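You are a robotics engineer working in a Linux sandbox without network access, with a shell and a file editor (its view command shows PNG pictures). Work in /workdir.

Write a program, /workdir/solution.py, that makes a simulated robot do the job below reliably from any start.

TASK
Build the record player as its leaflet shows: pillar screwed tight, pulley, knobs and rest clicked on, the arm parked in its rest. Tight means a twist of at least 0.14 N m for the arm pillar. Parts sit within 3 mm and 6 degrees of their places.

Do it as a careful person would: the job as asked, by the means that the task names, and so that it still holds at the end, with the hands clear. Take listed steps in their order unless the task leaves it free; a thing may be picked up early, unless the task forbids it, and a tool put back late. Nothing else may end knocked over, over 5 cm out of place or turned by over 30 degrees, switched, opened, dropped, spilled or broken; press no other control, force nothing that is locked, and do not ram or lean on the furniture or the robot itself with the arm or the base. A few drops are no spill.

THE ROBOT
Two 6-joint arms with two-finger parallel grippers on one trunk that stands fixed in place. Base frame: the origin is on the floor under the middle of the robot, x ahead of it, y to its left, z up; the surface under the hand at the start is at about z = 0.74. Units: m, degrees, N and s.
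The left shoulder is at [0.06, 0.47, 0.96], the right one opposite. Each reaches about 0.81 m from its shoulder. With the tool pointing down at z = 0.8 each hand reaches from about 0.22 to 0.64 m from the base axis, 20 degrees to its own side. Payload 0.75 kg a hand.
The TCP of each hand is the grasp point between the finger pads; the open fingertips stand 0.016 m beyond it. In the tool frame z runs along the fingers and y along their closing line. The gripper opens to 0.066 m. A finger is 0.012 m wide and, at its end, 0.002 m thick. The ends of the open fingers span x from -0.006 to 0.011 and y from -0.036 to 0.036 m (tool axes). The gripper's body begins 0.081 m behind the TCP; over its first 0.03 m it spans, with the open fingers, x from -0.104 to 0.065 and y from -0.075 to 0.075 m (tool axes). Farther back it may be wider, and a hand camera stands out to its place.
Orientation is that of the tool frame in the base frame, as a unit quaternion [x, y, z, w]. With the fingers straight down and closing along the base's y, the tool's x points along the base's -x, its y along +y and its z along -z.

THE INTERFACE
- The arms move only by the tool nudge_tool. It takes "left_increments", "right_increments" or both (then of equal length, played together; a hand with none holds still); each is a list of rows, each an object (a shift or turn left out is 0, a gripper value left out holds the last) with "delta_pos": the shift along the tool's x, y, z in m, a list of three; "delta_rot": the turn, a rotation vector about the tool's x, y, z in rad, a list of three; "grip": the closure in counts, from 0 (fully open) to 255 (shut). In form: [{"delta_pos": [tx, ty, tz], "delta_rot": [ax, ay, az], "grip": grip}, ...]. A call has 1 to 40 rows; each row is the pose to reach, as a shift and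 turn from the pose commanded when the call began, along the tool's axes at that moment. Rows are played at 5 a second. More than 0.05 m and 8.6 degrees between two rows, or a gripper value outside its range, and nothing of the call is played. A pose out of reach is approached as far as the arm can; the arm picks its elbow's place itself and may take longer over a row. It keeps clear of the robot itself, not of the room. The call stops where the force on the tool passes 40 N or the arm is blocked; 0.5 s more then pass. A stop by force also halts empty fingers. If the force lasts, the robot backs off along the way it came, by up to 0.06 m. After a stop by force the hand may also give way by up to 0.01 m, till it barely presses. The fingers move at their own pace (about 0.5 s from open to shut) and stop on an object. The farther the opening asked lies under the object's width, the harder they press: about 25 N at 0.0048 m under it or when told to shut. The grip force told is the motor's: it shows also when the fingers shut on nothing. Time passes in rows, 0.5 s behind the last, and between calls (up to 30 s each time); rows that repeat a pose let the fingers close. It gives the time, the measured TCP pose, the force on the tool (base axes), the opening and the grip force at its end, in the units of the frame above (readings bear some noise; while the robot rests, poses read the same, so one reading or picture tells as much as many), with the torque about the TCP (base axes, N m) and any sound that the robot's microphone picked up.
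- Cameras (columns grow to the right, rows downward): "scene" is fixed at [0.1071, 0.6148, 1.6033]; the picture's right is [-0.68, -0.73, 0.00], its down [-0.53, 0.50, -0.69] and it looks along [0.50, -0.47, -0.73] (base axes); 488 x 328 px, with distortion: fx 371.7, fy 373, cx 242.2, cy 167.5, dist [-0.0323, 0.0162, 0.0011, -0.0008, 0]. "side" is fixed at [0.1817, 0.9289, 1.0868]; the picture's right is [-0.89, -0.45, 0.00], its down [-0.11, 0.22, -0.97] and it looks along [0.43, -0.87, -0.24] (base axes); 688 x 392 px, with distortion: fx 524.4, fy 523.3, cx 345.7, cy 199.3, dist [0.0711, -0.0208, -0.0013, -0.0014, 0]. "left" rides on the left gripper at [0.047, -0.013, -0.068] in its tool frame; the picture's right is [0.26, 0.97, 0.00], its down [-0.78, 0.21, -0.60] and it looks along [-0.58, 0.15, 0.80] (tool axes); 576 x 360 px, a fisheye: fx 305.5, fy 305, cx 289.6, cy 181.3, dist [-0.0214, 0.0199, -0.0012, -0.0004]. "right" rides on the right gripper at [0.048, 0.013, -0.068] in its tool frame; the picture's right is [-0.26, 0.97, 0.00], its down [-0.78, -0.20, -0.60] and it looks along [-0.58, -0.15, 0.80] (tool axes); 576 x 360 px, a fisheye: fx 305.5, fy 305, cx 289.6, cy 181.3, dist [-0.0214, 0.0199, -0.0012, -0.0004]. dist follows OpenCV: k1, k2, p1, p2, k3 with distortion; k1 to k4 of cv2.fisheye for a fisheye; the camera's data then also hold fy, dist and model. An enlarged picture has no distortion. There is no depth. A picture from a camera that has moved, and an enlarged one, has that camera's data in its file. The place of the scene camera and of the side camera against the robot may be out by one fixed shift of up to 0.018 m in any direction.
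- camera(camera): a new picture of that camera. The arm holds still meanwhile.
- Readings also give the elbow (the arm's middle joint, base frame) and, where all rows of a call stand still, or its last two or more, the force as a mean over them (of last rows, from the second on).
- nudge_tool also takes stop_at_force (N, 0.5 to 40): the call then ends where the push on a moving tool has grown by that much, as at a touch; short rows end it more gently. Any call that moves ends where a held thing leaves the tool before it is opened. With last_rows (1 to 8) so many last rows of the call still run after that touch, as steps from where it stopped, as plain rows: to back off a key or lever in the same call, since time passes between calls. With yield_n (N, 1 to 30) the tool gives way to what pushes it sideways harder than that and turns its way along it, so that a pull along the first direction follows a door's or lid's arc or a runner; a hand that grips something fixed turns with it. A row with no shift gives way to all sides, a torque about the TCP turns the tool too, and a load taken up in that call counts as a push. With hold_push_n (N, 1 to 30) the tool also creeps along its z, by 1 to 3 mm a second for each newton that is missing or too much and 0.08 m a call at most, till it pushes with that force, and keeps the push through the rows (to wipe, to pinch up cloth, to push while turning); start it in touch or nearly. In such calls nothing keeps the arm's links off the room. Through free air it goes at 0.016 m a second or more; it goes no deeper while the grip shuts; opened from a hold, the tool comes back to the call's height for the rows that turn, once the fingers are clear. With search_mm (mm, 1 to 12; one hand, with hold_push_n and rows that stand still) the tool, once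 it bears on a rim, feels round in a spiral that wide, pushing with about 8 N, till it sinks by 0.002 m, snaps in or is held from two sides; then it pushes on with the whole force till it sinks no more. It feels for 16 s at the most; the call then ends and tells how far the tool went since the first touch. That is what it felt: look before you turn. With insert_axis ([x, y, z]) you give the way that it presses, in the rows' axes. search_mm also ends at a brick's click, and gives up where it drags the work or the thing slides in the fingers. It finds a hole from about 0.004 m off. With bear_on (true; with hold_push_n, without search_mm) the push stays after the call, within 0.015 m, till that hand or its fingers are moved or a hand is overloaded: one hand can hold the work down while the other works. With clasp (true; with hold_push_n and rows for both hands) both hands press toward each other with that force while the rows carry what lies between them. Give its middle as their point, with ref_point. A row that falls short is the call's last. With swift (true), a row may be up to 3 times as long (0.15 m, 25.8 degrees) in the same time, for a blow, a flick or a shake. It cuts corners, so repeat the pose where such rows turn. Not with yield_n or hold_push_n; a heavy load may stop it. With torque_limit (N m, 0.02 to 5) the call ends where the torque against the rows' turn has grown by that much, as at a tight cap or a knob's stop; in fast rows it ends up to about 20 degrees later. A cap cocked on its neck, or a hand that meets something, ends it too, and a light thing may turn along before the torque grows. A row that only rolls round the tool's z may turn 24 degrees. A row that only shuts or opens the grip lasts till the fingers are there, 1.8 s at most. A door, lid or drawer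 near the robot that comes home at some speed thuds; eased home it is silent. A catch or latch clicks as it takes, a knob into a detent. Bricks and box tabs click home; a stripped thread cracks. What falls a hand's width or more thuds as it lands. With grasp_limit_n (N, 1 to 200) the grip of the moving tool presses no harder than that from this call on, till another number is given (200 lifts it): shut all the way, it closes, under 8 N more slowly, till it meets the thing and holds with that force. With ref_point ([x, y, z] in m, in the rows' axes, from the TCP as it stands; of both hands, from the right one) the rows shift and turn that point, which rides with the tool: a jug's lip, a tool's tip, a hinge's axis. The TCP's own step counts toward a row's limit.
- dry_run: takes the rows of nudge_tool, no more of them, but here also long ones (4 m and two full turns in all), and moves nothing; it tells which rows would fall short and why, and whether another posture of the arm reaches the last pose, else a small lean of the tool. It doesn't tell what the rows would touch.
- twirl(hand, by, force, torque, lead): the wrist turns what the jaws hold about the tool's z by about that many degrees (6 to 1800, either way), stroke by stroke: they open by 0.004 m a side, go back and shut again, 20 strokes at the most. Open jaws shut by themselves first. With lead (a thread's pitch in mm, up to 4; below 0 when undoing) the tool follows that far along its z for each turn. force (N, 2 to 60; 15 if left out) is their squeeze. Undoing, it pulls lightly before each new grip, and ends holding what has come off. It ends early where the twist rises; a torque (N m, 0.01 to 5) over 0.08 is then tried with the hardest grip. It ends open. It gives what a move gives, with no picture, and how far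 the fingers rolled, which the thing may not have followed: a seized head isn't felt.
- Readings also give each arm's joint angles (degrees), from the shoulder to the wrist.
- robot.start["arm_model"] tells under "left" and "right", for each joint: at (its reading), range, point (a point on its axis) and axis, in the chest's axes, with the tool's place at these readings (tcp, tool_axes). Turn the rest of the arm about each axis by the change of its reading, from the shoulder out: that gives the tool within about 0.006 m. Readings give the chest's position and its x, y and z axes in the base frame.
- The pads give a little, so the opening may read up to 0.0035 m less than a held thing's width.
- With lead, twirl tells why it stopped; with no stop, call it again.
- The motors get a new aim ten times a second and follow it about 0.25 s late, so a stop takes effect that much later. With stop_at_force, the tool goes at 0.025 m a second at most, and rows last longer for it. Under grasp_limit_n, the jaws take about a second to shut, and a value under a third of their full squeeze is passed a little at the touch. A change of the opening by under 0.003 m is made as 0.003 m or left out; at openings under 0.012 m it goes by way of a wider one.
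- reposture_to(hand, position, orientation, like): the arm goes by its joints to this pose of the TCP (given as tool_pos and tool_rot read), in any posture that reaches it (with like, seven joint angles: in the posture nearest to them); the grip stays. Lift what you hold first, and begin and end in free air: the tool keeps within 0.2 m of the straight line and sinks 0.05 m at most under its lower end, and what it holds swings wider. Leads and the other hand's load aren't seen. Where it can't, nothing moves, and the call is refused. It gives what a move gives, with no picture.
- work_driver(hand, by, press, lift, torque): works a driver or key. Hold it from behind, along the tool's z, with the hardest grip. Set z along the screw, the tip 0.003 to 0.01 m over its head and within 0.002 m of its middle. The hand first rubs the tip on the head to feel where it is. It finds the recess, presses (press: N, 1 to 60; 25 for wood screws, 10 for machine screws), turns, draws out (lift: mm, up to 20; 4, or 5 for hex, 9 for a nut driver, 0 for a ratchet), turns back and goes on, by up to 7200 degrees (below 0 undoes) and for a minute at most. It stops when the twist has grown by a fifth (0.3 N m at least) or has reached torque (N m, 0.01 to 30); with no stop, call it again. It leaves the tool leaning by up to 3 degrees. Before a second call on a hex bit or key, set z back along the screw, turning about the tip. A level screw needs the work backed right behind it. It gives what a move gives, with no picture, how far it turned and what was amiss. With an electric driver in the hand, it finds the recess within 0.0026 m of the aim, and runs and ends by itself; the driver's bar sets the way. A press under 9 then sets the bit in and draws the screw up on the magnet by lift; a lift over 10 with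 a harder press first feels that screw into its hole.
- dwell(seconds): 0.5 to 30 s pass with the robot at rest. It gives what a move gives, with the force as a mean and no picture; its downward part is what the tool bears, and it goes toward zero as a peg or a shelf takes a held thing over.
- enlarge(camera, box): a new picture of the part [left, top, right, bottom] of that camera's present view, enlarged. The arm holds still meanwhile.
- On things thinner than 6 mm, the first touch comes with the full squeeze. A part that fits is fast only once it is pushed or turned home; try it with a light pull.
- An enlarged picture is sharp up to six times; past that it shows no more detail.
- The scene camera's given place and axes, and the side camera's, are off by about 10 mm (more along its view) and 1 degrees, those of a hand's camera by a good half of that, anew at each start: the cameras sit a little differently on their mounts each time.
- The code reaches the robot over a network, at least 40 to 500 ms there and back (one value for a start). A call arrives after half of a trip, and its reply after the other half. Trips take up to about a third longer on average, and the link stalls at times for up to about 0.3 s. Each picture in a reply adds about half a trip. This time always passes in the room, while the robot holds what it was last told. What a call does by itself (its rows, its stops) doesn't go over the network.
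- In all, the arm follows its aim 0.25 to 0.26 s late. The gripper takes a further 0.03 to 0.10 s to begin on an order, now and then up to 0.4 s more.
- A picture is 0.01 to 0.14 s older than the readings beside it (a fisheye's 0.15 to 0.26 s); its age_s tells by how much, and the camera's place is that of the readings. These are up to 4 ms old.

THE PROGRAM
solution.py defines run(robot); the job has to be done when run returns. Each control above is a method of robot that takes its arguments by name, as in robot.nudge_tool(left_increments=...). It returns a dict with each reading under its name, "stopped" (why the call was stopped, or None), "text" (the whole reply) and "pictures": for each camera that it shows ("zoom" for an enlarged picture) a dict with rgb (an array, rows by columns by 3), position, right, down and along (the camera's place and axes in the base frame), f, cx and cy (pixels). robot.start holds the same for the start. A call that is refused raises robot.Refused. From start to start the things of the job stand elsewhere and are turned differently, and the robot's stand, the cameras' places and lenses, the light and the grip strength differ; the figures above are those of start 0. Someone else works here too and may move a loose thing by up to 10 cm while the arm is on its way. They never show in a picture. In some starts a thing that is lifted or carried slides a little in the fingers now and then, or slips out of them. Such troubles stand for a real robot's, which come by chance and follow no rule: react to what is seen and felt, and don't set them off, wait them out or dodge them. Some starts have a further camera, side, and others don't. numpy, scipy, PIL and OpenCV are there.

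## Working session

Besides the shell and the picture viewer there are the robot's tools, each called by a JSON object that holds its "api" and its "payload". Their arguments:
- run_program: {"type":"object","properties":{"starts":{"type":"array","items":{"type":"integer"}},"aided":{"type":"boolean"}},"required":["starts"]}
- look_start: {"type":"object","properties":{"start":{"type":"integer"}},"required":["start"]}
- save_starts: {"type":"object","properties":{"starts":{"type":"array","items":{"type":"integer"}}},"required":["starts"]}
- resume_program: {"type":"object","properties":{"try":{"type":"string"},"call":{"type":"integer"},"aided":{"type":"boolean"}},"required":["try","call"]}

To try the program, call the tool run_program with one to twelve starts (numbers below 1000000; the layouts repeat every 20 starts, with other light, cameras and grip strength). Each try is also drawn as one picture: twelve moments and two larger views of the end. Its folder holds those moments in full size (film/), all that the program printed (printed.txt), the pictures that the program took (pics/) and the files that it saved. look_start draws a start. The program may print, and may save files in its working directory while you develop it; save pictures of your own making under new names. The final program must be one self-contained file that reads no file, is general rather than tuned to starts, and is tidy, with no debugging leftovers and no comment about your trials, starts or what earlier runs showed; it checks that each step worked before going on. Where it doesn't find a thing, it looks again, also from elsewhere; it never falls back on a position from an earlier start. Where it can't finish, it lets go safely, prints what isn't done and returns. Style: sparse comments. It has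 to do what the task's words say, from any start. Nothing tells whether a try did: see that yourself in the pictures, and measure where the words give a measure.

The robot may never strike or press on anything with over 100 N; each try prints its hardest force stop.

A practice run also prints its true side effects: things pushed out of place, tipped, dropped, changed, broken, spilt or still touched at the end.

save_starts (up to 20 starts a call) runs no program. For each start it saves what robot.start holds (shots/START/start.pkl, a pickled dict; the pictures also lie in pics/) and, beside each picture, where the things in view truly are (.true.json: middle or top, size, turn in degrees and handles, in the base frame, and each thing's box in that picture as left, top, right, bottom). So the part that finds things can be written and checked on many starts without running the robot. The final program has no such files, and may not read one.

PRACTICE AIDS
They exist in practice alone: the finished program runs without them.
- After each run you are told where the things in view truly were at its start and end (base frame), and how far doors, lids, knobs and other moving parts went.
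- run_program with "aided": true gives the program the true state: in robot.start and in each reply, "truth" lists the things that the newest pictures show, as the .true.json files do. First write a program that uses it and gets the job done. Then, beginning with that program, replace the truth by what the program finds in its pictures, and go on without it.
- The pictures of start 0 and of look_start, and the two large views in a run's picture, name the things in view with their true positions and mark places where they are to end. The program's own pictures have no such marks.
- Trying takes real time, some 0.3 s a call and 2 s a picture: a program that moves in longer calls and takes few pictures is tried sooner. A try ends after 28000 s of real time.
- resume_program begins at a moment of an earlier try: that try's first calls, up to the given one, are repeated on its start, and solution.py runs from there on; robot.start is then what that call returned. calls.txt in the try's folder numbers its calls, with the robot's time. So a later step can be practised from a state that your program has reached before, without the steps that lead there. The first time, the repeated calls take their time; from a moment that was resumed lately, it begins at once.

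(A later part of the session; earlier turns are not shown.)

```bash
cd /workdir; cat src/d_arm.py; cat dev/ed.py; cat build.py; cat sm.sh lg.sh seg.sh
```

```text
UPPER_ARM, FOREARM, HAND, ELBOW_SET = 0.30589, 0.29993, 0.19982, 11.31
FULL_OPENING = 0.066
TIP = np.array([3.6, 0, 16]) * MM
STIFFNESS = np.array([75, 310, 300, 48, 80, 20])
WIDE = (118, 0, 458, 310)
OPEN_HAND = np.vstack([finger_cloud(FULL_OPENING), body_cloud(FULL_OPENING)])
DOWN = np.diag([-1.0, 1.0, -1.0])


def spin(axis, degrees):
    """Rotations about a base axis (1 for y, 2 for z), for any array of angles."""
    c, s = np.cos(np.radians(degrees)), np.sin(np.radians(degrees))
    i, j = (2, 0) if axis == 1 else (0, 1)
    R = np.zeros(np.shape(degrees) + (3, 3))
    R[..., axis, axis], R[..., i, i], R[..., j, j], R[..., i, j], R[..., j, i] = 1, c, c, -s, s
    return R


def tool_pose(shoulder, q):
    q = np.asarray(q, float)
    waist = spin(2, q[..., 0])
    forearm = waist @ spin(1, q[..., 1] + q[..., 2])
    M = np.zeros(q.shape[:-1] + (4, 4))
    M[..., :3, :3] = forearm @ spin(2, q[..., 3]) @ spin(1, q[..., 4]) @ spin(2, q[..., 5])
    M[..., :3, 3] = shoulder + UPPER_ARM * (waist @ spin(1, q[..., 1] + ELBOW_SET))[..., 2] + FOREARM * forearm[..., 2] + HAND * M[..., :3, 2]
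    M[..., 3, 3] = 1
    return M


def joint_angles(shoulder, M):
    """The joint angles with the elbow up and the forearm rolled least, and the wrist's distance from the shoulder."""
    w = M[..., :3, 3] - HAND * M[..., :3, 2] - shoulder
    d = norm(w, axis=-1)
    waist = np.degrees(np.arctan2(w[..., 1], w[..., 0]))
    slope = np.degrees(np.arccos(w[..., 2] / d))
    upper, fore = (slope + sign * np.degrees(np.arccos(np.clip((a * a + d * d - b * b) / (2 * a * d), -1, 1)))
                   for sign, a, b in ((-1, UPPER_ARM, FOREARM), (1, FOREARM, UPPER_ARM)))
    Q = np.swapaxes(spin(2, waist) @ spin(1, fore), -1, -2) @ M[..., :3, :3]
    s = np.where(Q[..., 0, 2] < 0, -1, 1)
    wrist = np.degrees([np.arctan2(s * Q[..., 1, 2], s * Q[..., 0, 2]), s * np.arccos(np.clip(Q[..., 2, 2], -1, 1)), np.arctan2(s * Q[..., 2, 1], -s * Q[..., 2, 0])])
    return np.stack([waist, upper - ELBOW_SET, fore - upper + ELBOW_SET, *wrist], -1), d


def jacobian(shoulder, q, point):
    """How a point of the tool shifts and the tool turns for each radian of each joint."""
    here, there = tool_pose(shoulder, q), tool_pose(shoulder, q + np.degrees(1e-6) * np.eye(6))
    return np.array([np.r_[apply(M, point) - apply(here, point), rotvec(M[:3, :3] @ here[:3, :3].T)] for M in there]).T / 1e-6


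def backlash(q):
    """How far each joint's command may stray before friction lets it follow, in degrees."""
    return np.array([0.1, 0.5 + 0.011 * np.clip(q[1], 0, 45), 0.24, 0.1, 0.15, 0.1])


def straight(A, B, stride=0.03, degrees=7.0):
    distance, turned = apart(A, B)
    n = int(max(1, np.ceil(distance / stride), np.ceil(turned / degrees)))
    r = rotvec(A[:3, :3].T @ B[:3, :3])
    return [frame(A[:3, :3] @ rot(r * i / n), A[:3, 3] + (B[:3, 3] - A[:3, 3]) * i / n) for i in range(1, n + 1)]


class Arm:
    """One arm with its camera. Poses are true ones: the joints' offsets and the camera's seat are taken out."""

    def __init__(self, robot, side, readings):
        self.robot, self.side, self.readings = robot, side, readings
        self.sign = 1 if side == "left" else -1
        self.shoulder = np.array([0.06, 0.47 * self.sign, 0.96])
        self.lens = View(robot.start["pictures"][side])
        self.offsets = np.zeros(6)
        self.seat_error = np.zeros(6)
        self.seats = [inv(self.read()) @ self.lens.told]
        self.command, self.slack, self.sag = self.read(), np.zeros(6), np.zeros(6)
        self.heard, self.green = "", None
        self.load, self.held, self.pinch = None, None, FULL_OPENING

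    def __getitem__(self, key):
        return np.array(self.readings[f"{self.side}_{key}"])

    def read(self):
        return frame(Rotation.from_quat(self["tool_rot"]).as_matrix(), self["tool_pos"])

    def angles(self, read):
        return joint_angles(self.shoulder, read)[0]

    def correction(self, read, offsets=None):
        q = self.angles(read)
        return tool_pose(self.shoulder, q + (self.offsets if offsets is None else offsets)) @ inv(tool_pose(self.shoulder, q))

    def true(self, read):
        return self.correction(read) @ read

    def as_read(self, pose):
        return self.correction(pose, -self.offsets) @ pose

    @property
    def pose(self):
        return self.true(self.read())

    @property
    def mount(self):
        seats = np.array(self.seats)
        return step(frame(Rotation.from_matrix(seats[:, :3, :3]).mean().as_matrix(), seats[:, :3, 3].mean(0)), self.seat_error)

    def cloud(self):
        """Points on the hand and what it holds."""
        if self.load is None:
            return OPEN_HAND
        return np.vstack([finger_cloud(self.pinch), body_cloud(self.pinch), apply(self.held, self.load.part.cloud)])

    def joints(self, poses):
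        q, stretch = joint_angles(self.shoulder, poses)
        return q - self.offsets, stretch

    def strain(self, poses, heavy=False):
        """A cost for how near its limits the arm is at these poses; infinite beyond them. At full stretch it cannot raise a heavy load."""
        q, stretch = self.joints(poses)
        room = np.stack([(0.6 - stretch) / 0.025, (stretch - 0.17) / 0.05, (67 - q[..., 1]) / 8, (75 - np.abs(q[..., 3])) / 25,
                         (121 - q[..., 4]) / 10, (q[..., 4] - 12) / 12, (166 - np.abs(q[..., 5])) / 15, (100 - np.abs(q[..., 0])) / 10])
        return np.where((room > 0).all(0), ((1 - room.clip(0, 1)) ** 2).sum(0) + heavy * np.maximum(0, (stretch - 0.57) / 0.012) ** 2, np.inf)

    def call(self, control, **options):
        reply = getattr(self.robot, control)(**options)
        self.readings.update(reply)
        self.heard += " ".join(line for line in reply["text"].splitlines() if line.startswith("heard"))
        return reply

    def play(self, commands, grip=None, **options):
        """Run rows to these poses as the motors read them; tell why they stopped, if they did."""
        for i in range(0, len(commands), 40):
            moves = [inv(self.command) @ M for M in commands[i:i + 40]]
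            rows = [{"delta_pos": D[:3, 3].tolist(), "delta_rot": rotvec(D[:3, :3]).tolist()} for D in moves]
            if grip is not None:
                rows[0]["grip"] = int(np.clip(round(255 * (1 - grip / FULL_OPENING)), 0, 255))
            stopped = self.call("nudge_tool", **{f"{self.side}_increments": rows}, **options)["stopped"]
            path = self.angles(np.array([self.command] + commands[i:i + 40]))
            for q, change in zip(path[1:], np.diff(path, axis=0)):
                self.slack = np.clip(self.slack + change, -backlash(q), backlash(q))
            self.command = self.read() if stopped else self.command @ moves[-1]
            if stopped:
                return stopped
        return None

    def correct(self, pose, point=TIP, within=0.3 * MM):
        """One step that takes a point of the tool to where it is at a pose, allowing for the joints' friction."""
        read, goal = self.read(), self.as_read(pose)
        scale, q = np.repeat((1 / within, 1 / 0.015), 3), self.angles(read)
        miss = scale * np.r_[apply(goal, point) - apply(read, point), rotvec(goal[:3, :3] @ read[:3, :3].T)]
        J = scale[:, None] * jacobian(self.shoulder, q, point) * np.radians(1)
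        change = np.linalg.solve(J.T @ J + np.diag((0.5 + 1.5 * backlash(q)) ** 2), J.T @ miss)
        change += 0.7 * np.tanh(np.abs(change) / 0.1) ** 2 * (backlash(q) * np.sign(change) - self.slack)
        return self.play(straight(self.command, tool_pose(self.shoulder, self.angles(self.command) + change.clip(-6, 6)), 0.008, 3))

    def miss(self, pose, point=TIP):
        return apply(pose, point) - apply(self.pose, point)

    def feed(self, pose, way, point=TIP, slow=0.0, stride=2 * MM):
        """Creep up to a pose along a way, keeping to that line, in short strides over the last slow stretch; tell whether it got there."""
        pushes = []
        for _ in range(int(slow / stride) + 14):
            left = self.miss(pose, point) @ way
            if left < 0.7 * MM and pushes:
                return True
            asked = left if left < 1.4 * stride else np.clip(0.5 * (left - slow), stride, 0.015)
            if self.correct(shifted(pose, -way * (left - asked)), point):
                return False
            pushes.append(-self["force"] @ way)
            L('     feed',mm(self.miss(pose,point)@way),'side',mm(norm(np.cross(self.miss(pose,point),way))),'F %.1f'%pushes[-1],self.robot.n) #dbg
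            if left - self.miss(pose, point) @ way > 0.6 * asked and pushes[-1] < np.median(pushes) + 2:
                self.tare()
            elif pushes[-1] > max(np.median(pushes[:3]), 0) + 4:
                return False
        return False

    def tare(self):
        """Note how far the joints hang from their command in free air."""
        self.sag = (self.sag + self.angles(self.command) - self.angles(self.read()) - self.slack).clip(-3, 3) / 2

    def bearing(self, q, lead, force, point):
        """The command under which the joints, leading their friction by so much, are at q with a point of the tool bearing on something."""
        load = np.degrees(jacobian(self.shoulder, q, point)[:3].T @ force / STIFFNESS)
        return tool_pose(self.shoulder, q + self.sag + lead + load)

    def bear(self, pose, way, force, point=TIP, stir=0.0):
        """Push along a way from a pose; with stir, feel round in circles of that width meanwhile."""
        def command(d):
            q, onward = (self.angles(self.as_read(shifted(pose, d * stir + k * (way + d)))) for k in (0, 3 * MM))
            return self.bearing(q, 0.8 * backlash(q) * np.tanh((onward - q) / 0.1), (way + 0.4 * d) * force, point)

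        across = swing(EZ, way if way[2] > 0 else -way)
        commands = straight(self.command, command(np.zeros(3)), 0.005, 3)
        commands += [command(across @ (np.cos(t), np.sin(t), 0) * min(t / 9, (18 - t) / 4, 1)) for t in (range(1, 19) if stir else ())]
        return self.play(commands + commands[-1:])

    def follow(self, poses, force=(0, 0, 0), point=TIP, **options):
        """Go along a path of near poses, bearing on something with a force."""
        commands, lead, last = [self.command], self.slack, self.angles(self.read())
        for q in self.angles(np.array([self.as_read(pose) for pose in poses])):
            lead, last = np.clip(lead + 8 * (q - last), -0.8 * backlash(q), 0.8 * backlash(q)), q
            commands += straight(commands[-1], self.bearing(q, lead, force, point), 0.045, 8.4)
        return self.play(commands[1:] + commands[-1:] * 2, **options)

    def relax(self):
        return self.bear(self.pose, np.zeros(3), 0)

    def grip(self, opening, **options):
        self.play([self.command], opening, **options)
        return float(self["width"])

    def sweep(self, A, B):
        """Poses between A and B with the joints turning evenly."""
        a, b = (self.angles(self.as_read(M)) + self.offsets for M in (A, B))
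        fine = tool_pose(self.shoulder, np.linspace(a, b, 41))
        lengths = np.array([apart(M, N) for M, N in zip(fine, fine[1:])]).max(0) * 40
        return list(tool_pose(self.shoulder, np.linspace(a, b, int(max(lengths / (0.028, 6.8))) + 2)))

    def view(self, box=None):
        if box is None:
            picture = self.robot.camera(camera=self.side)["pictures"][self.side]
        else:
            picture = self.robot.enlarge(camera=self.side, box=[int(round(b)) for b in box])["pictures"]["zoom"]
        view = View(picture)
        view.arm, view.read, view.width = self, self.read(), float(self["width"])
        self.seats.append(inv(view.read) @ view.told)
        return self.place(view)

    def place(self, view):
        """Give a picture of this hand its true pose, and the fingers as things in the way."""
        view.pose = step(self.correction(view.read) @ view.told, self.seat_error)
        view.tool = view.pose @ inv(self.mount)
        view.blockers, view.green, view._paints = [], self.green, None
        view.block([(solid, view.tool, 0.5 * MM) for solid in finger_solids(view.width if self.load is None else self.pinch)])
        return view

    def sees(self, points, opening=FULL_OPENING, box=WIDE):
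        """Which of these points, in the tool's frame, show past the fingers and the load."""
        uv, eye = self.lens.pixel(apply(inv(self.mount), points)), self.mount[:3, 3]
        seen = ((uv > box[:2]) & (uv < box[2:])).all(-1)
        solids = [(s, np.eye(4)) for s in finger_solids(opening)] + ([(s, self.held) for s in self.load.part.shape.solids] if self.load else [])
        for solid, place in solids:
            seen[seen] = ~solid.hides(apply(inv(place), eye), apply(inv(place), points[seen]), 1.5 * MM)
        return seen

    def zoom(self, point, radius):
        """An enlarged picture of what lies within a radius of a point."""
        X = apply(inv(self.pose @ self.mount), point)
        size = np.array(self.lens.rgb.shape[1::-1])
        half = np.clip(self.lens.focal[0] * np.arctan2(radius, norm(X)), size[0] / 12, size[1] / 2 - 1)
        middle = np.clip(self.lens.pixel(X), half, size - half)
        return self.view([*(middle - half), *(middle + half)])
def sub(f,a,b):
    f='/workdir/src/'+f; s=open(f).read(); assert a in s,(f,a); open(f,'w').write(s.replace(a,b,1))
def cut(f,a,b,new):
    f='/workdir/src/'+f; s=open(f).read(); i=s.index(a); j=s.index(b,i+1) if b else len(s); open(f,'w').write(s[:i]+new+s[j:])
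"""python build.py [dev] : write solution.py"""
import glob,re,sys,shutil
if 'dev' in sys.argv: shutil.copy('dev/whole.py','solution.py'); sys.exit()
parts=[]
for f in sorted(glob.glob('src/[a-m]_*.py')):
    s=''.join(l for l in open(f) if not l.rstrip().endswith('#dbg'))
    parts.append(s.strip('\n'))
s='\n\n\n'.join(parts)+'\n'
s=s.replace('    finish(builder)\n\n\ndef finish(builder):\n','')
s=re.sub(r'\n\n\n+(    (def |@))',r'\n\n\1',s); s=re.sub(r'\n{4,}','\n\n\n',s)
s=open('src/header.txt').read()+s
compile(s,'solution.py','exec'); open('solution.py','w').write(s); print(len(s.splitlines()),'lines')
#!/bin/bash
# sm.sh run starts... : troubles and ends
r=$1; shift
for s in "$@"; do echo "=== $s"; grep -E "^== CK STEP|TROUBLE|^END|CRASH|Error" runs/${r}_start$s/log.txt | sed -E 's/ +/ /g; s/== CK STEP ([0-9]) .* call ([0-9]+) t ([0-9]+).*/[\1@\2]/; s/!! TROUBLE [0-9None]+ (.*) call ([0-9]+) .*line ([0-9]+), in (.*)/!\1 @\2 (\4);/' | cut -c1-130 | tr '\n' ' '; echo; done
#!/bin/bash
# lg.sh run start [tail]
grep -vE "^     feed|^(left|right) [0-9] met|^  File|^    +[~^a-z]|Traceback|^  push|^ion" runs/$1_start$2/log.txt | sed -E 's/ +/ /g; s/\[ /[/g; s/ \]/]/g; s/stopped in row ([0-9]+) \([a-z]+ hand\): (.{22})[^;]*;[a-z ]* one/STOP r\1 \2/' | cut -c1-170 | tail -n ${3:-12}
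#!/bin/bash
# seg.sh run start fromcall tocall
grep -vE "^     feed|^(left|right) [0-9] met|^  File|^    +[~^a-z]|Traceback|^  push|^ion" runs/$1_start$2/log.txt | sed -E 's/np.float32\(([0-9.]+)\)/\1/g; s/ +/ /g; s/\[ /[/g; s/ \]/]/g; s/stopped in row ([0-9]+) \([a-z]+ hand\): (.{22})[^;]*;[a-z ]* one/STOP r\1 \2/; s/ cpu [0-9]+ mem [0-9]+//' | cut -c1-150 | awk -v a=$3 -v b=$4 '/^== CK/{for(i=1;i<NF;i++) if($i=="call") c=$(i+1)} c>=a{print} c>=b{exit}'
```

```bash
cd /workdir; cat src/j_hands.py src/m_job.py src/e_room.py; cat dev/whole.py dev/exp.py
```

```text
class Hands(Eyes):
    """Taking things and putting them down."""

    def seize(self, move, shape, pose, middle, radius, relief, sunk=0.0):
        """Come up to something, look once more, and shut the fingers on it. Gives its pose."""
        arm, wide = move.arm, min(FULL_OPENING, move.opening + 0.022)
        mapped = shifted(pose @ move.approach, sunk * EZ)
        backs = np.array([frame(None, -d * EZ) for d in np.arange(0.032, 0.09, 0.01)])
        clear = relief.clearance(mapped @ backs, np.vstack([finger_cloud(wide), body_cloud(wide)]), 8 * MM) > 0.012
        self.go(arm, pose @ move.approach @ backs[clear.argmax()], wide)
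        view = arm.zoom(apply(pose, middle), radius + 0.008)
        found, met = track([view], shape, pose, middle, 0.006, 2)
        L('pregrasp met %.2f'%met,dpose(pose,found),show(view,[(shape,found)],'pre')) #dbg
        if met < 0.5:
            raise Trouble("what the hand was to take is not there")
        tool, roomy = found @ move.approach, np.isfinite(relief.crowding(mapped, move.opening + 2 * GAP))
        arm.grip(min(FULL_OPENING, move.opening + (2.2 if roomy else 0.4) * GAP) if move.width else 0)
        arrived = arm.feed(tool, tool[:3, 2], slow=4 * MM, stride=2.5 * MM)
        L('at grasp',arrived,dpose(tool,arm.pose)) #dbg
        if not arrived and arm.miss(tool) @ tool[:3, 2] > 3.5 * MM:
            self.flops.append(tool)
            self.retreat(arm)
            raise Trouble("the fingers are blocked")
        self.clench(arm, move.width)
        return found

    @staticmethod
    def clench(arm, width):
        arm.grip(0)
        if not -4.5 * MM < arm.grip(0) - width < 1.6 * MM:
            raise Trouble("the grasp has missed")

    def pick(self, thing, move):
        arm, part, relief = move.arm, thing.part, self.relief(thing)
        sunk = (self.grounded(thing, relief) - thing.pose)[2, 3]
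        thing.pose = self.seize(move, part.shape, thing.pose, part.middle, part.radius, relief, sunk)
        astray = arm.miss(thing.pose @ move.approach) @ arm.pose[:3, :3] * (1, 0, 1)
        arm.load, arm.pinch, arm.held = thing, move.width, shifted(inv(move.grasp), astray)
        if not self.threaded(thing):
            ensure(arm.bear(shifted(arm.pose, 0.03 * EZ), EZ, 5 * (part is PLATTER)))
            arm.tare()
            self.gauge(arm)

    def gauge(self, arm):
        """Measure how the load sits in the fingers; it can only have slid and turned between the pads."""
        part, pads = arm.load.part, frame(None, PINCH)
        view = arm.zoom(apply(arm.pose @ arm.held, part.middle), part.radius + 0.008)
        shape, best = Shape().add(part.shape, inv(pads) @ arm.held), (None, 0)
        for doubt, degrees in ((0.003, 0), (0.009, 0), (0.009, 12), (0.009, -12), (0.009, 25), (0.009, -25)):
            guess = view.tool @ pads @ frame(turn(EY, degrees))
            shifts = grid(doubt, 0.5 * MM, guess[:3, [0, 2]].T)
            start = shifted(guess, shifts[scan(view, shape, guess, shifts, 3).argmax()])
            fit = refine([view], shape, start, (14, 10, 8, 6, 4), ((doubt / 3, 0.5 * MM, doubt / 3), (2, 4, 2)), anchor=guess)
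            best = max(best, fit, key=lambda fit: fit[1])
            if best[1] > 0.68:
                break
        L('held met %.2f'%best[1],dpose(view.tool@pads,best[0]) if best[1] else '','w',arm['width'],show(view,[(shape,best[0] if best[1] else view.tool@pads),(finger_edges(arm.pinch),view.tool)],'held')) #dbg
        if best[1] < 0.45 or not self.holds(arm):
            raise Trouble(f"the {part.name} has slipped")
        arm.held = inv(view.tool) @ best[0] @ inv(pads) @ arm.held

    @staticmethod
    def holds(arm):
        return arm["width"] > arm.pinch - 5 * MM

    def lay(self, arm, end):
        """Put the load down, by feel."""
        self.go(arm, shifted(end @ inv(arm.held), 0.022 * EZ))
        self.gauge(arm)
        self.lower(arm, end)

    def lower(self, arm, end):
        arm.feed(shifted(end @ inv(arm.held), -8 * MM * EZ), -EZ, apply(arm.held, arm.load.part.middle), slow=0.013)
        self.release(arm)

    def shed(self, arm):
        """Put the load down on a free place, lying as it lay; failing that, on what is below it."""
        thing, relief = arm.load, self.relief(arm.load)
        ends = np.array(self.berths(thing.part, relief, thing.part.lying(thing.pose[:3, :3])) + [thing.pose])
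        ends = (ends[:, None] @ thing.part.spins).reshape(-1, 4, 4)
        tools = frame(None, 2 * MM * EZ) @ ends @ inv(arm.held)
        cost = arm.strain(tools, thing.part is PLATTER) + relief.crowding(tools, arm.pinch + 2 * GAP) + 2 * norm(tools[:, :3, 3] - arm.pose[:3, 3], axis=1)
        try:
            self.go(arm, shifted(tools[np.r_[cost[:-1], 99].argmin()], 0.02 * EZ))
        except Trouble as trouble:
            print(trouble)
        self.lower(arm, shifted(arm.pose @ arm.held, -relief.clearance(arm.pose, arm.cloud()) * EZ))

    def release(self, arm):
        """Ease off, open and draw back."""
        arm.relax()
        relief, width = self.relief(arm.load), float(arm["width"]) + MM
        if arm.load is not None:
            arm.load.pose, arm.load = arm.pose @ arm.held, None
        roomy = np.isfinite(relief.crowding(shifted(arm.pose, 3 * MM * EZ), width + 4 * GAP))
        if width > 3 * MM:
            arm.grip(min(FULL_OPENING, width + (4.2 if roomy else 2.4) * GAP))
        self.retreat(arm)

    @staticmethod
    def retreat(arm):
        back = -arm.pose[:3, 2]
        arm.bear(shifted(arm.pose, 0.035 * back), back, 0)

    def take(self, thing, plan):
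        """Measure a thing and pick it up for the move that plan() then gives."""
        arm = self.nearest_arm(thing.middle)
        self.locate(arm, thing)
        move = plan()
        if move.arm is not arm:
            self.locate(move.arm, thing)
            move = plan()
        self.pick(thing, move)
        return move
class Builder(Hauler):
    """The job as a whole."""

    def spare(self, part, seat):
        """The loose part of a kind that lies nearest a seat; one that shows nowhere on the table is sought at that seat."""
        place = self.host(part) @ seat
        if part in self.missing():
            self.survey()
        spares = [thing for thing in self.loose() if thing.part is part]
        if not spares:
            spares = [Thing(part, place)]
            self.things += spares
            self.locate(self.nearest_arm(place[:3, 3]), spares[0])
        return min(spares, key=lambda thing: norm(thing.middle - place[:3, 3]))

    def let_go(self):
        """Get both hands empty and off the work; gives the things that had slipped out of them."""
        slipped = []
        for arm in self.arms:
            arm.command, arm.slack = arm.read(), np.zeros(6)
            if arm.load is not None and self.holds(arm) and not self.threaded(Thing(arm.load.part, arm.pose @ arm.held)):
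                self.shed(arm)
            if arm.load is not None or arm["gripper_force"] > 3:
                slipped += [arm.load] if arm.load is not None else []
                self.release(arm)
        return slipped

    def recover(self, trouble, thorough):
        """Find out how things stand after a mishap."""
        lost = [thing for thing in self.let_go() if not self.threaded(thing)]
        if isinstance(trouble, Lost):
            lost.append(trouble.thing)
            self.ghosts.append(trouble.thing)
        self.things = [thing for thing in self.things if thing not in lost]
        self.find_plinth(self.active or self.nearest_arm(self.plinth[:3, 3]), 25)
        if thorough:
            self.things = [thing for thing in self.things if thing.seat is not None or self.threaded(thing)]
            self.survey()
        elif lost:
            self.survey(near=lost[0].middle)
        self.review((TONE_ARM,))

    def pending(self):
        return [index for index in range(len(STEPS)) if not self.done(index)]

    def review(self, parts):
        """Tell whether these parts, which only lie in their places, are still there."""
        return all(self.inspect(self.nearest_arm(thing.middle), thing, part.seats[0]) for part in parts for thing in self.fitted(part))

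    def build(self):
        """Take the leaflet's steps in turn, starting a step afresh after each mishap."""
        mishaps, trouble = collections.Counter(), None
        while max(mishaps.values(), default=0) < 15:
            index = min(self.pending(), default=None)
            try:
                if not self.things:
                    self.survey(self.orient())
                    checkpoint(self,'surveyed') #dbg
                elif trouble is not None:
                    self.recover(trouble, mishaps[index] % 4 == 0)
                elif index is not None:
                    self.bring_near(index)
                    self.fit(self.spare(*STEPS[index]), STEPS[index][1])
                    self.stuck = []
                    checkpoint(self,'STEP %d %s'%(index,STEPS[index][0].name)) #dbg
                elif self.review((TONE_ARM, WEIGHT)):
                    return
                trouble = None
            except (Trouble, self.robot.Refused, ValueError, IndexError, cv2.error) as error:
                trouble = error
                self.stuck += [error.thing] if isinstance(error, Stuck) else []
                mishaps[index] += 1
                print(f"Trying again: {error}")
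                L('!! TROUBLE',index,error,'call',self.robot.n,[l.strip() for l in traceback.format_exc().splitlines() if ', in ' in l][-1][-30:]) #dbg
                checkpoint(self,'trouble') #dbg


def run(robot):
    robot = Spy(robot) #dbg
    builder = Builder(robot)
    finish(builder)


def finish(builder):
    builder.build()
    try:
        builder.let_go()
        if builder.active is not None:
            builder.park(builder.active)
    except (Trouble, builder.robot.Refused) as trouble:
        print(trouble)
    left = [STEPS[index][0].name for index in builder.pending()]
    print("Not fitted: " + ", ".join(left) if left else "The record player is built.")
    verdict(builder) #dbg
    L('END',left,'t',builder.robot.t,'cpu',time.process_time()) #dbg
TABLE, BOARD_TOP, PLATE = 0.74, 0.75, 0.792
PLINTH, BOARD = plinth_shape(), board_shape()
STAND = box_shape((-100, 200), (-650, 650), (700, 885))
LEAFLET = box_shape((-520, -90), (195, 360), (-10, 260))


class Trouble(Exception):
    """A step did not go as it should."""


class Lost(Trouble):
    """A thing is not where it was."""

    def __init__(self, thing):
        super().__init__(f"the {thing.part.name} is no longer there")
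        self.thing = thing


class Stuck(Trouble):
    """No grasp gets a thing to where it belongs."""

    def __init__(self, thing):
        super().__init__(f"there is no way to take the {thing.part.name}")
        self.thing = thing


def ensure(stopped):
    if stopped:
        raise Trouble(stopped)


class Relief:
    """The height of everything on the table, as a map."""
    CELL, LOW, SIZE = 1.0 * MM, np.array([0.05, -0.8]), (950, 1600)

    def __init__(self, placed):
        self.height = np.full(self.SIZE, TABLE, np.float32)
        for shape, pose in placed:
            for solid in shape.solids:
                self.lay(solid, pose)
        self._grown = {}

    def lay(self, solid, pose):
        corners = apply(pose, solid.corners)
        cells = (corners[:, :2] - self.LOW) / self.CELL
        low, high = (np.clip(c, 0, self.SIZE).astype(int) for c in (cells.min(0), cells.max(0) + 2))
        x, y = (self.LOW[k] + np.arange(low[k], high[k]) * self.CELL for k in (0, 1))
        top, bottom = np.full((len(x), len(y)), 9.0), np.zeros((len(x), len(y)))
        for plane in solid.planes @ inv(pose):
            z = -(plane[0] * x[:, None] + plane[1] * y + plane[3]) / (plane[2] if abs(plane[2]) > 1e-6 else 1e-6)
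            if plane[2] > -1e-6:
                top = np.minimum(top, z)
            else:
                bottom = np.maximum(bottom, z)
        patch = self.height[low[0]:high[0], low[1]:high[1]]
        patch[:] = np.maximum(patch, np.where(top >= bottom, top, 0))

    def under(self, points, radius=0.0):
        """The greatest height within a radius of each point."""
        k = 2 * round(radius / self.CELL) + 1
        if k not in self._grown:
            self._grown[k] = cv2.dilate(self.height, cv2.getStructuringElement(cv2.MORPH_ELLIPSE if k < 12 else cv2.MORPH_RECT, (k, k)))
        cells = np.clip(np.round((np.asarray(points)[..., :2] - self.LOW) / self.CELL).astype(int), 0, np.array(self.SIZE) - 1)
        return self._grown[k][cells[..., 0], cells[..., 1]]

    def clearance(self, poses, cloud, radius=0.0):
        points = cloud @ np.swapaxes(poses[..., :3, :3], -1, -2) + poses[..., None, :3, 3]
        return (points[..., 2] - self.under(points, radius)).min(-1)

    def hides(self, points, eyes):
        """Whether something stands between points just over the ground and eyes."""
        lines = points[..., None, :] + unit(eyes - points)[..., None, :] * np.arange(0.012, 0.12, 0.005)[:, None]
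        return (lines[..., 2] < self.under(lines, 3 * MM)).any(-1)

    def meets(self, eye, ray, above):
        """The place on the ground where a line of sight comes down to some height above it."""
        line = eye + ray * np.arange(0.05, 0.8, 0.002)[:, None]
        point = line[np.argmax(line[:, 2] < self.under(line) + above)]
        return np.r_[point[:2], self.under(point)]

    def crowding(self, poses, opening):
        """A cost for how near the hand comes to anything at these poses; infinite where it would touch."""
        fine, wide = (self.clearance(poses, finger_cloud(opening), radius) for radius in (2 * MM, 5 * MM))
        coarse = self.clearance(poses, body_cloud(opening), 9 * MM)
        cost = np.maximum(0, 1 - coarse / 0.02) + np.interp(fine / MM, (0, 1, 3), (5, 0.7, 0)) + 1.5 * (wide < 0)
        return np.where((fine > 0) & (coarse > 4 * MM), cost, np.inf)


def lowest(poses, cloud):
    return (poses[..., 2, :3] @ cloud.T).min(-1) + poses[..., 2, 3]


def raised(arm, pose, cloud, level):
    """The pose lifted until the cloud is above a level, and drawn in as far as the arm's reach asks."""
    pose = shifted(pose, EZ * max(0, level - lowest(pose, cloud)))
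    wrist = pose[:3, 3] - HAND * pose[:3, 2] - arm.shoulder
    out = norm(wrist[:2]) - np.sqrt((0.583 if arm.load and arm.load.part is PLATTER else 0.597) ** 2 - wrist[2] ** 2)
    return shifted(pose, -max(0, out) * unit(wrist * (1, 1, 0)))


def route(arm, goal, cloud, relief, floor):
    """Poses that go up, across and down to a goal, no higher than it takes."""
    for level in np.arange(floor, 0.96, 0.02):
        across = [raised(arm, M, cloud, level) for M in arm.sweep(*(raised(arm, pose, cloud, level) for pose in (arm.pose, goal)))]
        if relief.clearance(np.array(across), cloud, 0.02).min() > 0.022:
            break
    poses = [arm.pose]
    for pose in across + [goal]:
        if max(np.divide(apart(poses[-1], pose), (0.5 * MM, 0.2))) > 1:
            poses += straight(poses[-1], pose, 0.035, 7.5)
    return poses[1:] or [goal]


def viewpoints(arm, point, distance, tilts=range(-10, 50, 10), yaws=range(-135, 136, 15)):
    """Tool poses that show a point above the fingertips, with the tilt and yaw of each."""
    tilt, yaw = np.array(list(itertools.product(tilts, yaws)), float).T
    mount = arm.mount
    ray = mount[:3, :3] @ unit((0, -0.27, 1))
    poses = np.tile(np.eye(4), (len(tilt), 1, 1))
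    poses[:, :3, :3] = spin(2, heading(point - arm.shoulder)) @ spin(1, -tilt) @ spin(2, yaw) @ DOWN
    poses[:, :3, 3] = point - poses[:, :3, :3] @ (mount[:3, 3] + distance * ray)
    return poses, tilt, yaw
exec(open('/workdir/dev/exp.py').read())
whole=run
def run(robot): guarded(lambda: whole(robot))
exec(open('/workdir/dev/p1.py').read().split("if __name__")[0])
def resume(robot,run,n):
    spy=Spy(robot,n); j=load(f'/workdir/runs/{run}/ck_{n}.pkl',spy)
    R=j.arms[0].readings; old=[a.read() for a in j.arms]; R.update(spy.dwell(seconds=0.5))
    for o,a in zip(old,j.arms): a.command=a.read()@inv(o)@a.command
    return j
def guarded(f):
    try: f()
    except Exception: L('CRASH',traceback.format_exc()[-900:])
```

```bash
cd /workdir; cat src/i_eyes.py
```

```text
def haunting(ghosts, part, pose):
    """How often a part was sought in vain near a pose."""
    return sum(ghost.part is part and norm(ghost.middle - apply(pose, part.middle)) < 0.035 for ghost in ghosts)


class Eyes(Bench):
    """Moving the hands about, and finding things with their cameras."""

    def __init__(self, robot):
        readings = dict(robot.start)
        super().__init__([Arm(robot, side, readings) for side in ("left", "right")])
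        self.robot, self.active = robot, None

    def nearest_arm(self, point):
        return min(self.arms, key=lambda arm: norm(arm.shoulder - point))

    def park(self, arm):
        self.go(arm, frame(turn(EZ, -20 * arm.sign) @ DOWN, (0.33, 0.42 * arm.sign, 1.0)))
        self.active = None

    def go(self, arm, pose, opening=None):
        """Travel to a pose over everything on the table, once the other arm is out of the way."""
        if self.active not in (None, arm):
            self.park(self.active)
        self.active = arm
        for _ in range(3):
            ensure(arm.follow(route(arm, pose, arm.cloud(), self.relief(arm.load), 0.865 if arm.load is None else 0.805), grip=opening))
            L('     feed go',dpose(pose,arm.pose),arm.sag) #dbg
            if max(np.divide(apart(arm.pose, pose), (0.02, 4))) < 1:
                return arm.tare()
            L('  resync',dpose(pose,arm.pose)) #dbg
            arm.command, arm.slack = arm.read(), np.zeros(6)
        raise Trouble("the arm does not get where it is sent")

    def overlook(self, arm, point, distance, yaw=0, tilt=15):
        """The tool pose nearest a wanted yaw and tilt from which a point shows at some distance, or None."""
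        poses, tilts, yaws = viewpoints(arm, point, distance)
        cost = 3 * arm.strain(poses) + ((yaws - yaw) / 30) ** 2 + ((tilts - tilt) / 20) ** 2
        cost[self.relief(arm.load).clearance(poses, arm.cloud(), 0.03) < 0.04] = np.inf
        return poses[cost.argmin()] if np.isfinite(cost.min()) else None

    def wide_view(self, arm, pose):
        self.go(arm, pose, None if arm.load else FULL_OPENING)
        view = arm.view(WIDE)
        if arm.green is None:
            arm.green = board_green([view])
            arm.seat_error = fit_fingers(arm, [view])[0]
            arm.place(view)
        return view

    def find_plinth(self, arm, degrees=90):
        """Look for the plinth as a whole, where it was and then elsewhere; gives a picture that has it in the middle."""
        shape, face = self.built(), PLATE_AND_PLATTER if self.fitted(PLATTER) else PLATE_SLAB
        for tries, (shift, yaw) in enumerate(itertools.product(((0, 0), (-0.12, 0), (0, 0.15), (0, -0.15), (0.12, 0)), (0, 60 * arm.sign))):
            guess = shifted(self.plinth, (*shift, 0))
            for _ in range(2):
                standpoint = self.overlook(arm, guess[:3, 3], 0.33, yaw)
                if standpoint is None:
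                    break
                view = self.wide_view(arm, standpoint)
                pose, met = fit_plinth(view, shape, guess, 0.15, degrees, face)
                L('find plinth met %.2f'%met,dpose(self.plinth,pose),show(view,[(shape,pose)],'find')) #dbg
                if apart(pose, guess)[0] < 0.08:
                    if met < max(0.47, 0.55 - 0.02 * tries) + 0.07 * (not self.things):
                        break
                    self.place_plinth(pose)
                    return view
                guess = frame(turn(EZ, heading(pose[:3, 0])), (*pose[:2, 3], PLATE))
        raise Trouble("the plinth is not to be found")

    def orient(self):
        """Find the board and the plinth, and calibrate both arms on the plinth; gives the pictures taken."""
        for arm in self.arms:
            self.park(arm)
            arm.green, arm.offsets, arm.seat_error = None, np.zeros(6), np.zeros(6)
        scene = View(self.robot.camera(camera="scene")["pictures"]["scene"])
        scene.green = board_green([scene])
        self.board = spot_board(scene)
        scene.block([(LEAFLET.solids[0], self.board, 0)])
        if self.plinth is None:
            self.plinth = spot(scene, PLATE_SLAB, frame(None, (*self.board[:2, 3], PLATE)), 0.14, 90)
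        sightings, seats, taken = [], {}, {}
        for arm in sorted(self.arms, key=lambda arm: norm(arm.shoulder - self.plinth[:3, 3])):
            views = taken[arm] = [self.find_plinth(arm)]
            seats[arm] = arm.seat_error
            sightings.append((arm, views[0], inv(views[0].pose) @ self.plinth))
            for yaw, tilt, distance in ((-60, 30, 0.27), (-120, 10, 0.3), (60, 30, 0.27), (120, 10, 0.3), (0, 0, 0.26)):
                self.plinth = solve_offsets(sightings, self.plinth, seats)
                pose = self.overlook(arm, self.plinth[:3, 3], distance, yaw, tilt)
                if pose is not None:
                    views.append(self.wide_view(arm, pose))
                    pose, met = fit_plinth(views[-1], PLINTH, self.plinth, 0.06, 5)
                    L(arm.side,len(views),'met %.2f'%met,dpose(self.plinth,pose)) #dbg
                    if met > 0.58:
                        sightings.append((arm, views[-1], inv(views[-1].pose) @ pose))
            arm.green, seats[arm] = board_green(views), fit_fingers(arm, views)[0]
            self.plinth = solve_offsets(sightings, self.plinth, seats)
        if min(sum(seer is arm for seer, _, _ in sightings) for arm in self.arms) < 3:
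            raise Trouble("the plinth does not show well enough")
        views = [arm.place(view) for arm in taken for view in taken[arm]]
        self.board = fit_board(views, self.board, self.plinth)
        L('plinth',dpose(np.eye(4),self.plinth),'board',dpose(np.eye(4),self.board),[a.offsets.round(1) for a in self.arms]) #dbg
        return views

    def screen(self, view, without=None):
        """Let the known things in a picture hide what lies behind them."""
        reach = np.arange(0.03, 0.7, 0.01)
        axis, spread = view.pose[:3, 3] + np.outer(reach, view.pose[:3, 2]), norm(view.centre / view.focal)
        known = {id(solid) + pose.sum() for solid, pose, _ in view.blockers}
        view.block([(solid, pose, -0.8 * MM) for shape, pose in self.placed(without)[1:] for solid in shape.solids if solid.paint != "green"
                    and id(solid) + pose.sum() not in known and (solid.gap(apply(inv(pose), axis)) < reach * spread + 0.005).any()])
        return view

    def survey(self, views=(), near=None):
        """Look over the table, from new places each time, until no part is missing."""
        relief, views = self.relief(), list(views)
        cells = (0.52, 0, 0) + grid(0.72, 0.02)
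        cells[:, 2] = relief.under(cells)
        cells = cells[(np.abs(cells[:, 0] - 0.52) < 0.31) & (cells[:, 2] < PLATE + 0.01)] + 0.004 * EZ
        worth = np.exp(-(self.off_board(cells) / 0.09) ** 2) if near is None else np.exp(-(norm(cells - near, axis=1) / 0.13) ** 2)
        options, seen = [], []
        for x, y, yaw in itertools.product((0.3, 0.42, 0.54, 0.66), np.arange(-0.55, 0.6, 0.1), (-45, 0, 45)):
            arm = self.nearest_arm((x, y, 0))
            poses, tilts, _ = viewpoints(arm, np.array((x, y, BOARD_TOP)), 0.34, yaws=(yaw,))
            cost = arm.strain(poses) + ((tilts - 15) / 25) ** 2 + np.where(relief.clearance(poses, OPEN_HAND, 0.03) > 0.04, 0, np.inf)
            if np.isfinite(cost.min()):
                options.append((arm, poses[cost.argmin()]))
                seen.append(self.coverage(*options[-1], cells, relief))
        for view in views:
            worth *= 1 - 0.5 * self.coverage(view.arm, view.tool, cells, relief)
        worth += 0.004
        for count in (8, 5, 5, 6, 6) if near is None else (2, 3, 6, 6):
            batch = []
            for _ in range(count):
                k = (np.array(seen) @ worth).argmax()
                batch.append(options.pop(k))
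                worth *= 1 - 0.7 * seen.pop(k)
            side = (self.active or self.arms[0]).sign
            views += [self.wide_view(*option) for option in sorted(batch, key=lambda o: (o[0].sign != side, o[1][1, 3] * -o[0].sign))]
            if not self.things:
                self.board = fit_board(views, self.board, self.plinth)
            known = len(self.ghosts)
            while not all([self.confirm(thing) for thing in self.recognise(views, self.ghosts[known:])]):
                pass
            if not self.missing():
                return

    @staticmethod
    def coverage(arm, tool, cells, relief):
        """How well each place on the ground shows from a tool pose."""
        eye, seen = (tool @ arm.mount)[:3, 3], arm.sees(apply(inv(tool), cells))
        seen[seen] = ~relief.hides(cells[seen], eye)
        return seen * np.clip((unit(eye - cells)[:, 2] - 0.45) / 0.35, 0, 1)

    def patches(self, view, paint, relief):
        """The patches of a paint that lie on the ground in a picture, as (how well it shows, place, picture)."""
        maps = view.paints()
        count, labels, stats, centres = cv2.connectedComponentsWithStats(cv2.morphologyEx(np.uint8(maps[paint] > 127), cv2.MORPH_OPEN, np.ones((3, 3))))
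        ground, found = maps["green"] // 2 + maps["wood"] // 2 + maps["cream"] // 2, []
        for (x, y, w, h, pixels), centre in zip(stats[1:], centres[1:]):
            eye, ray = view.pose[:3, 3], view.ray(centre)
            place = relief.meets(eye, ray, 0.009)
            pixel, box = norm(place - eye) / view.focal[0], np.s_[max(0, y - 8):y + h + 8, max(0, x - 8):x + w + 8]
            area, around = pixels * pixel ** 2, 2 * ground[box].sum() / max(1, maps["open"][box].sum() - 255 * pixels)
            if ray[2] < -0.5 and abs(place[0] - 0.52) < 0.33 and abs(place[1]) < 0.75 and place[2] < PLATE + 0.03 and around > 0.3:
                if 3e-3 < area < 0.03 if paint == "brown" else 4e-5 < area < 3e-3:
                    found.append((area / pixel * -ray[2], place, view))
        return found

    def doubt(self, part, pose):
        """What speaks against a find that lies off the board."""
        return np.interp(self.off_board(apply(pose, part.middle)), (0, 0.02, 0.12, 0.3), (0, 0.06, 0.14, 0.4))

    def off_board(self, places):
        return norm(np.maximum(np.abs(apply(inv(self.board), places)[..., :2]) - (0.45, 0.19), 0), axis=-1)

    def recognise(self, views, refuted=()):
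        """Add the missing parts that show in these pictures; gives those that need a closer look."""
        doubtful = []
        for paint in ("brown", "red", "brass", "black", "grey"):
            parts, fits = [part for part in self.missing() if part.paint == paint], []
            if not parts:
                continue
            relief, reach = self.relief(), max(0.016, 0.7 * max(part.radius for part in parts))
            patches = sorted((patch for view in views for patch in self.patches(self.screen(view), paint, relief)), key=lambda patch: -patch[0])
            for _ in range(len(parts) + 6):
                if patches:
                    place = patches[0][1]
                    best = list(dict.fromkeys(view for _, other, view in patches if norm((other - place)[:2]) < reach))[:2]
                    patches = [patch for patch in patches if norm((patch[1] - place)[:2]) >= reach]
                    fits += [(part, *identify(best, part, place, reach, 3), best) for part in parts]
            L(paint,[(p.name[-4:],round(s,2),len(b)) for p,_,s,b in sorted(fits,key=lambda f:-f[2]) if s>0.4]) #dbg
            fits.sort(key=lambda fit: self.doubt(*fit[:2]) + 0.06 * haunting(self.ghosts, *fit[:2]) - fit[2])
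            for part, pose, score, best in fits:
                thing = Thing(part, frame(turn(EY, 45)))
                thing.put(pose)
                merit = min(score - 0.04, score - self.doubt(part, pose)) - haunting(refuted, part, pose)
                if merit > 0.5 and part in self.missing() and all(norm(t.middle - thing.middle) > 0.012 for t in self.things):
                    self.things.append(thing)
                    doubtful += [thing] * int(merit < 0.72 or len(best) < 2 or paint in ("black", "grey"))
                    L(' found',part.name,mm(thing.middle),'tilt %.0f'%angle(thing.pose[:3,2],EZ),'%.2f'%score,show(best[0],[(part.shape,pose)],part.name)) #dbg
        return doubtful

    def confirm(self, thing):
        """Look closely at a find, and drop it if it is none."""
        try:
            self.locate(self.nearest_arm(thing.middle), thing, expected=False)
        except Lost:
            self.things.remove(thing)
            self.ghosts.append(thing)
        return thing in self.things

    def standpoints(self, arm, thing):
        """Two poses that show a thing closely from well apart."""
        relief, point = self.relief(thing), thing.middle
        poses, _, yaw = (np.concatenate(x) for x in zip(*[viewpoints(arm, point, d + 1.3 * thing.part.radius) for d in (0.125, 0.2)]))
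        eyes = (poses @ arm.mount)[:, :3, 3]
        rays = unit(eyes - point)
        cost = arm.strain(poses) + 20 * (rays[:, 2] - 0.85) ** 2 + (yaw / 150) ** 2 + 3 * relief.hides(point, eyes) + 25 * norm(eyes - point, axis=1)
        cost[relief.clearance(poses, OPEN_HAND, 0.02) < 0.022] = np.inf
        pairs = cost[:, None] + cost + 12 * np.maximum(0, rays @ rays.T - 0.72) + ((yaw[:, None] - yaw) / 200) ** 2
        if not np.isfinite(pairs.min()):
            raise Lost(thing)
        return sorted(poses[list(np.unravel_index(pairs.argmin(), pairs.shape))], key=lambda pose: apart(pose, arm.pose)[1])

    def locate(self, arm, thing, wide=None, expected=True):
        """Measure a thing's pose from two sides."""
        part, views = thing.part, []
        for pose in self.standpoints(arm, thing):
            self.go(arm, pose, FULL_OPENING)
            views.append(self.screen(arm.zoom(thing.middle, part.radius + 0.02), thing))
            if wide is not None:
                wide.append(arm.view(WIDE))
        fits = [identify(views, part, np.r_[thing.middle[:2], lowest(thing.pose, part.cloud)], 0.02),
                likeness(views, part, track(views, part.shape, thing.pose, part.middle, 0.01, 8)[0])]
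        pose, score = polish(views, part, *max(fits, key=lambda fit: fit[1]))
        L('locate',part.name,'%.2f'%score,dpose(thing.pose,pose),[show(v,[(part.shape,pose)],part.name) for v in views]) #dbg
        score -= 0.15 * (self.relief(thing).clearance(pose, part.cloud, 4 * MM) > 0.012 or lowest(pose, part.cloud) < TABLE - 0.012)
        in_place = norm(apply(pose, part.middle) - thing.middle) < 6 * MM and part.turned(pose, thing.pose) < 15
        if score < (0.63 if not in_place else 0.52 if expected else max(0.54, 0.63 - 0.03 * haunting(self.ghosts, part, pose))):
            raise Lost(thing)
        thing.put(pose)
```

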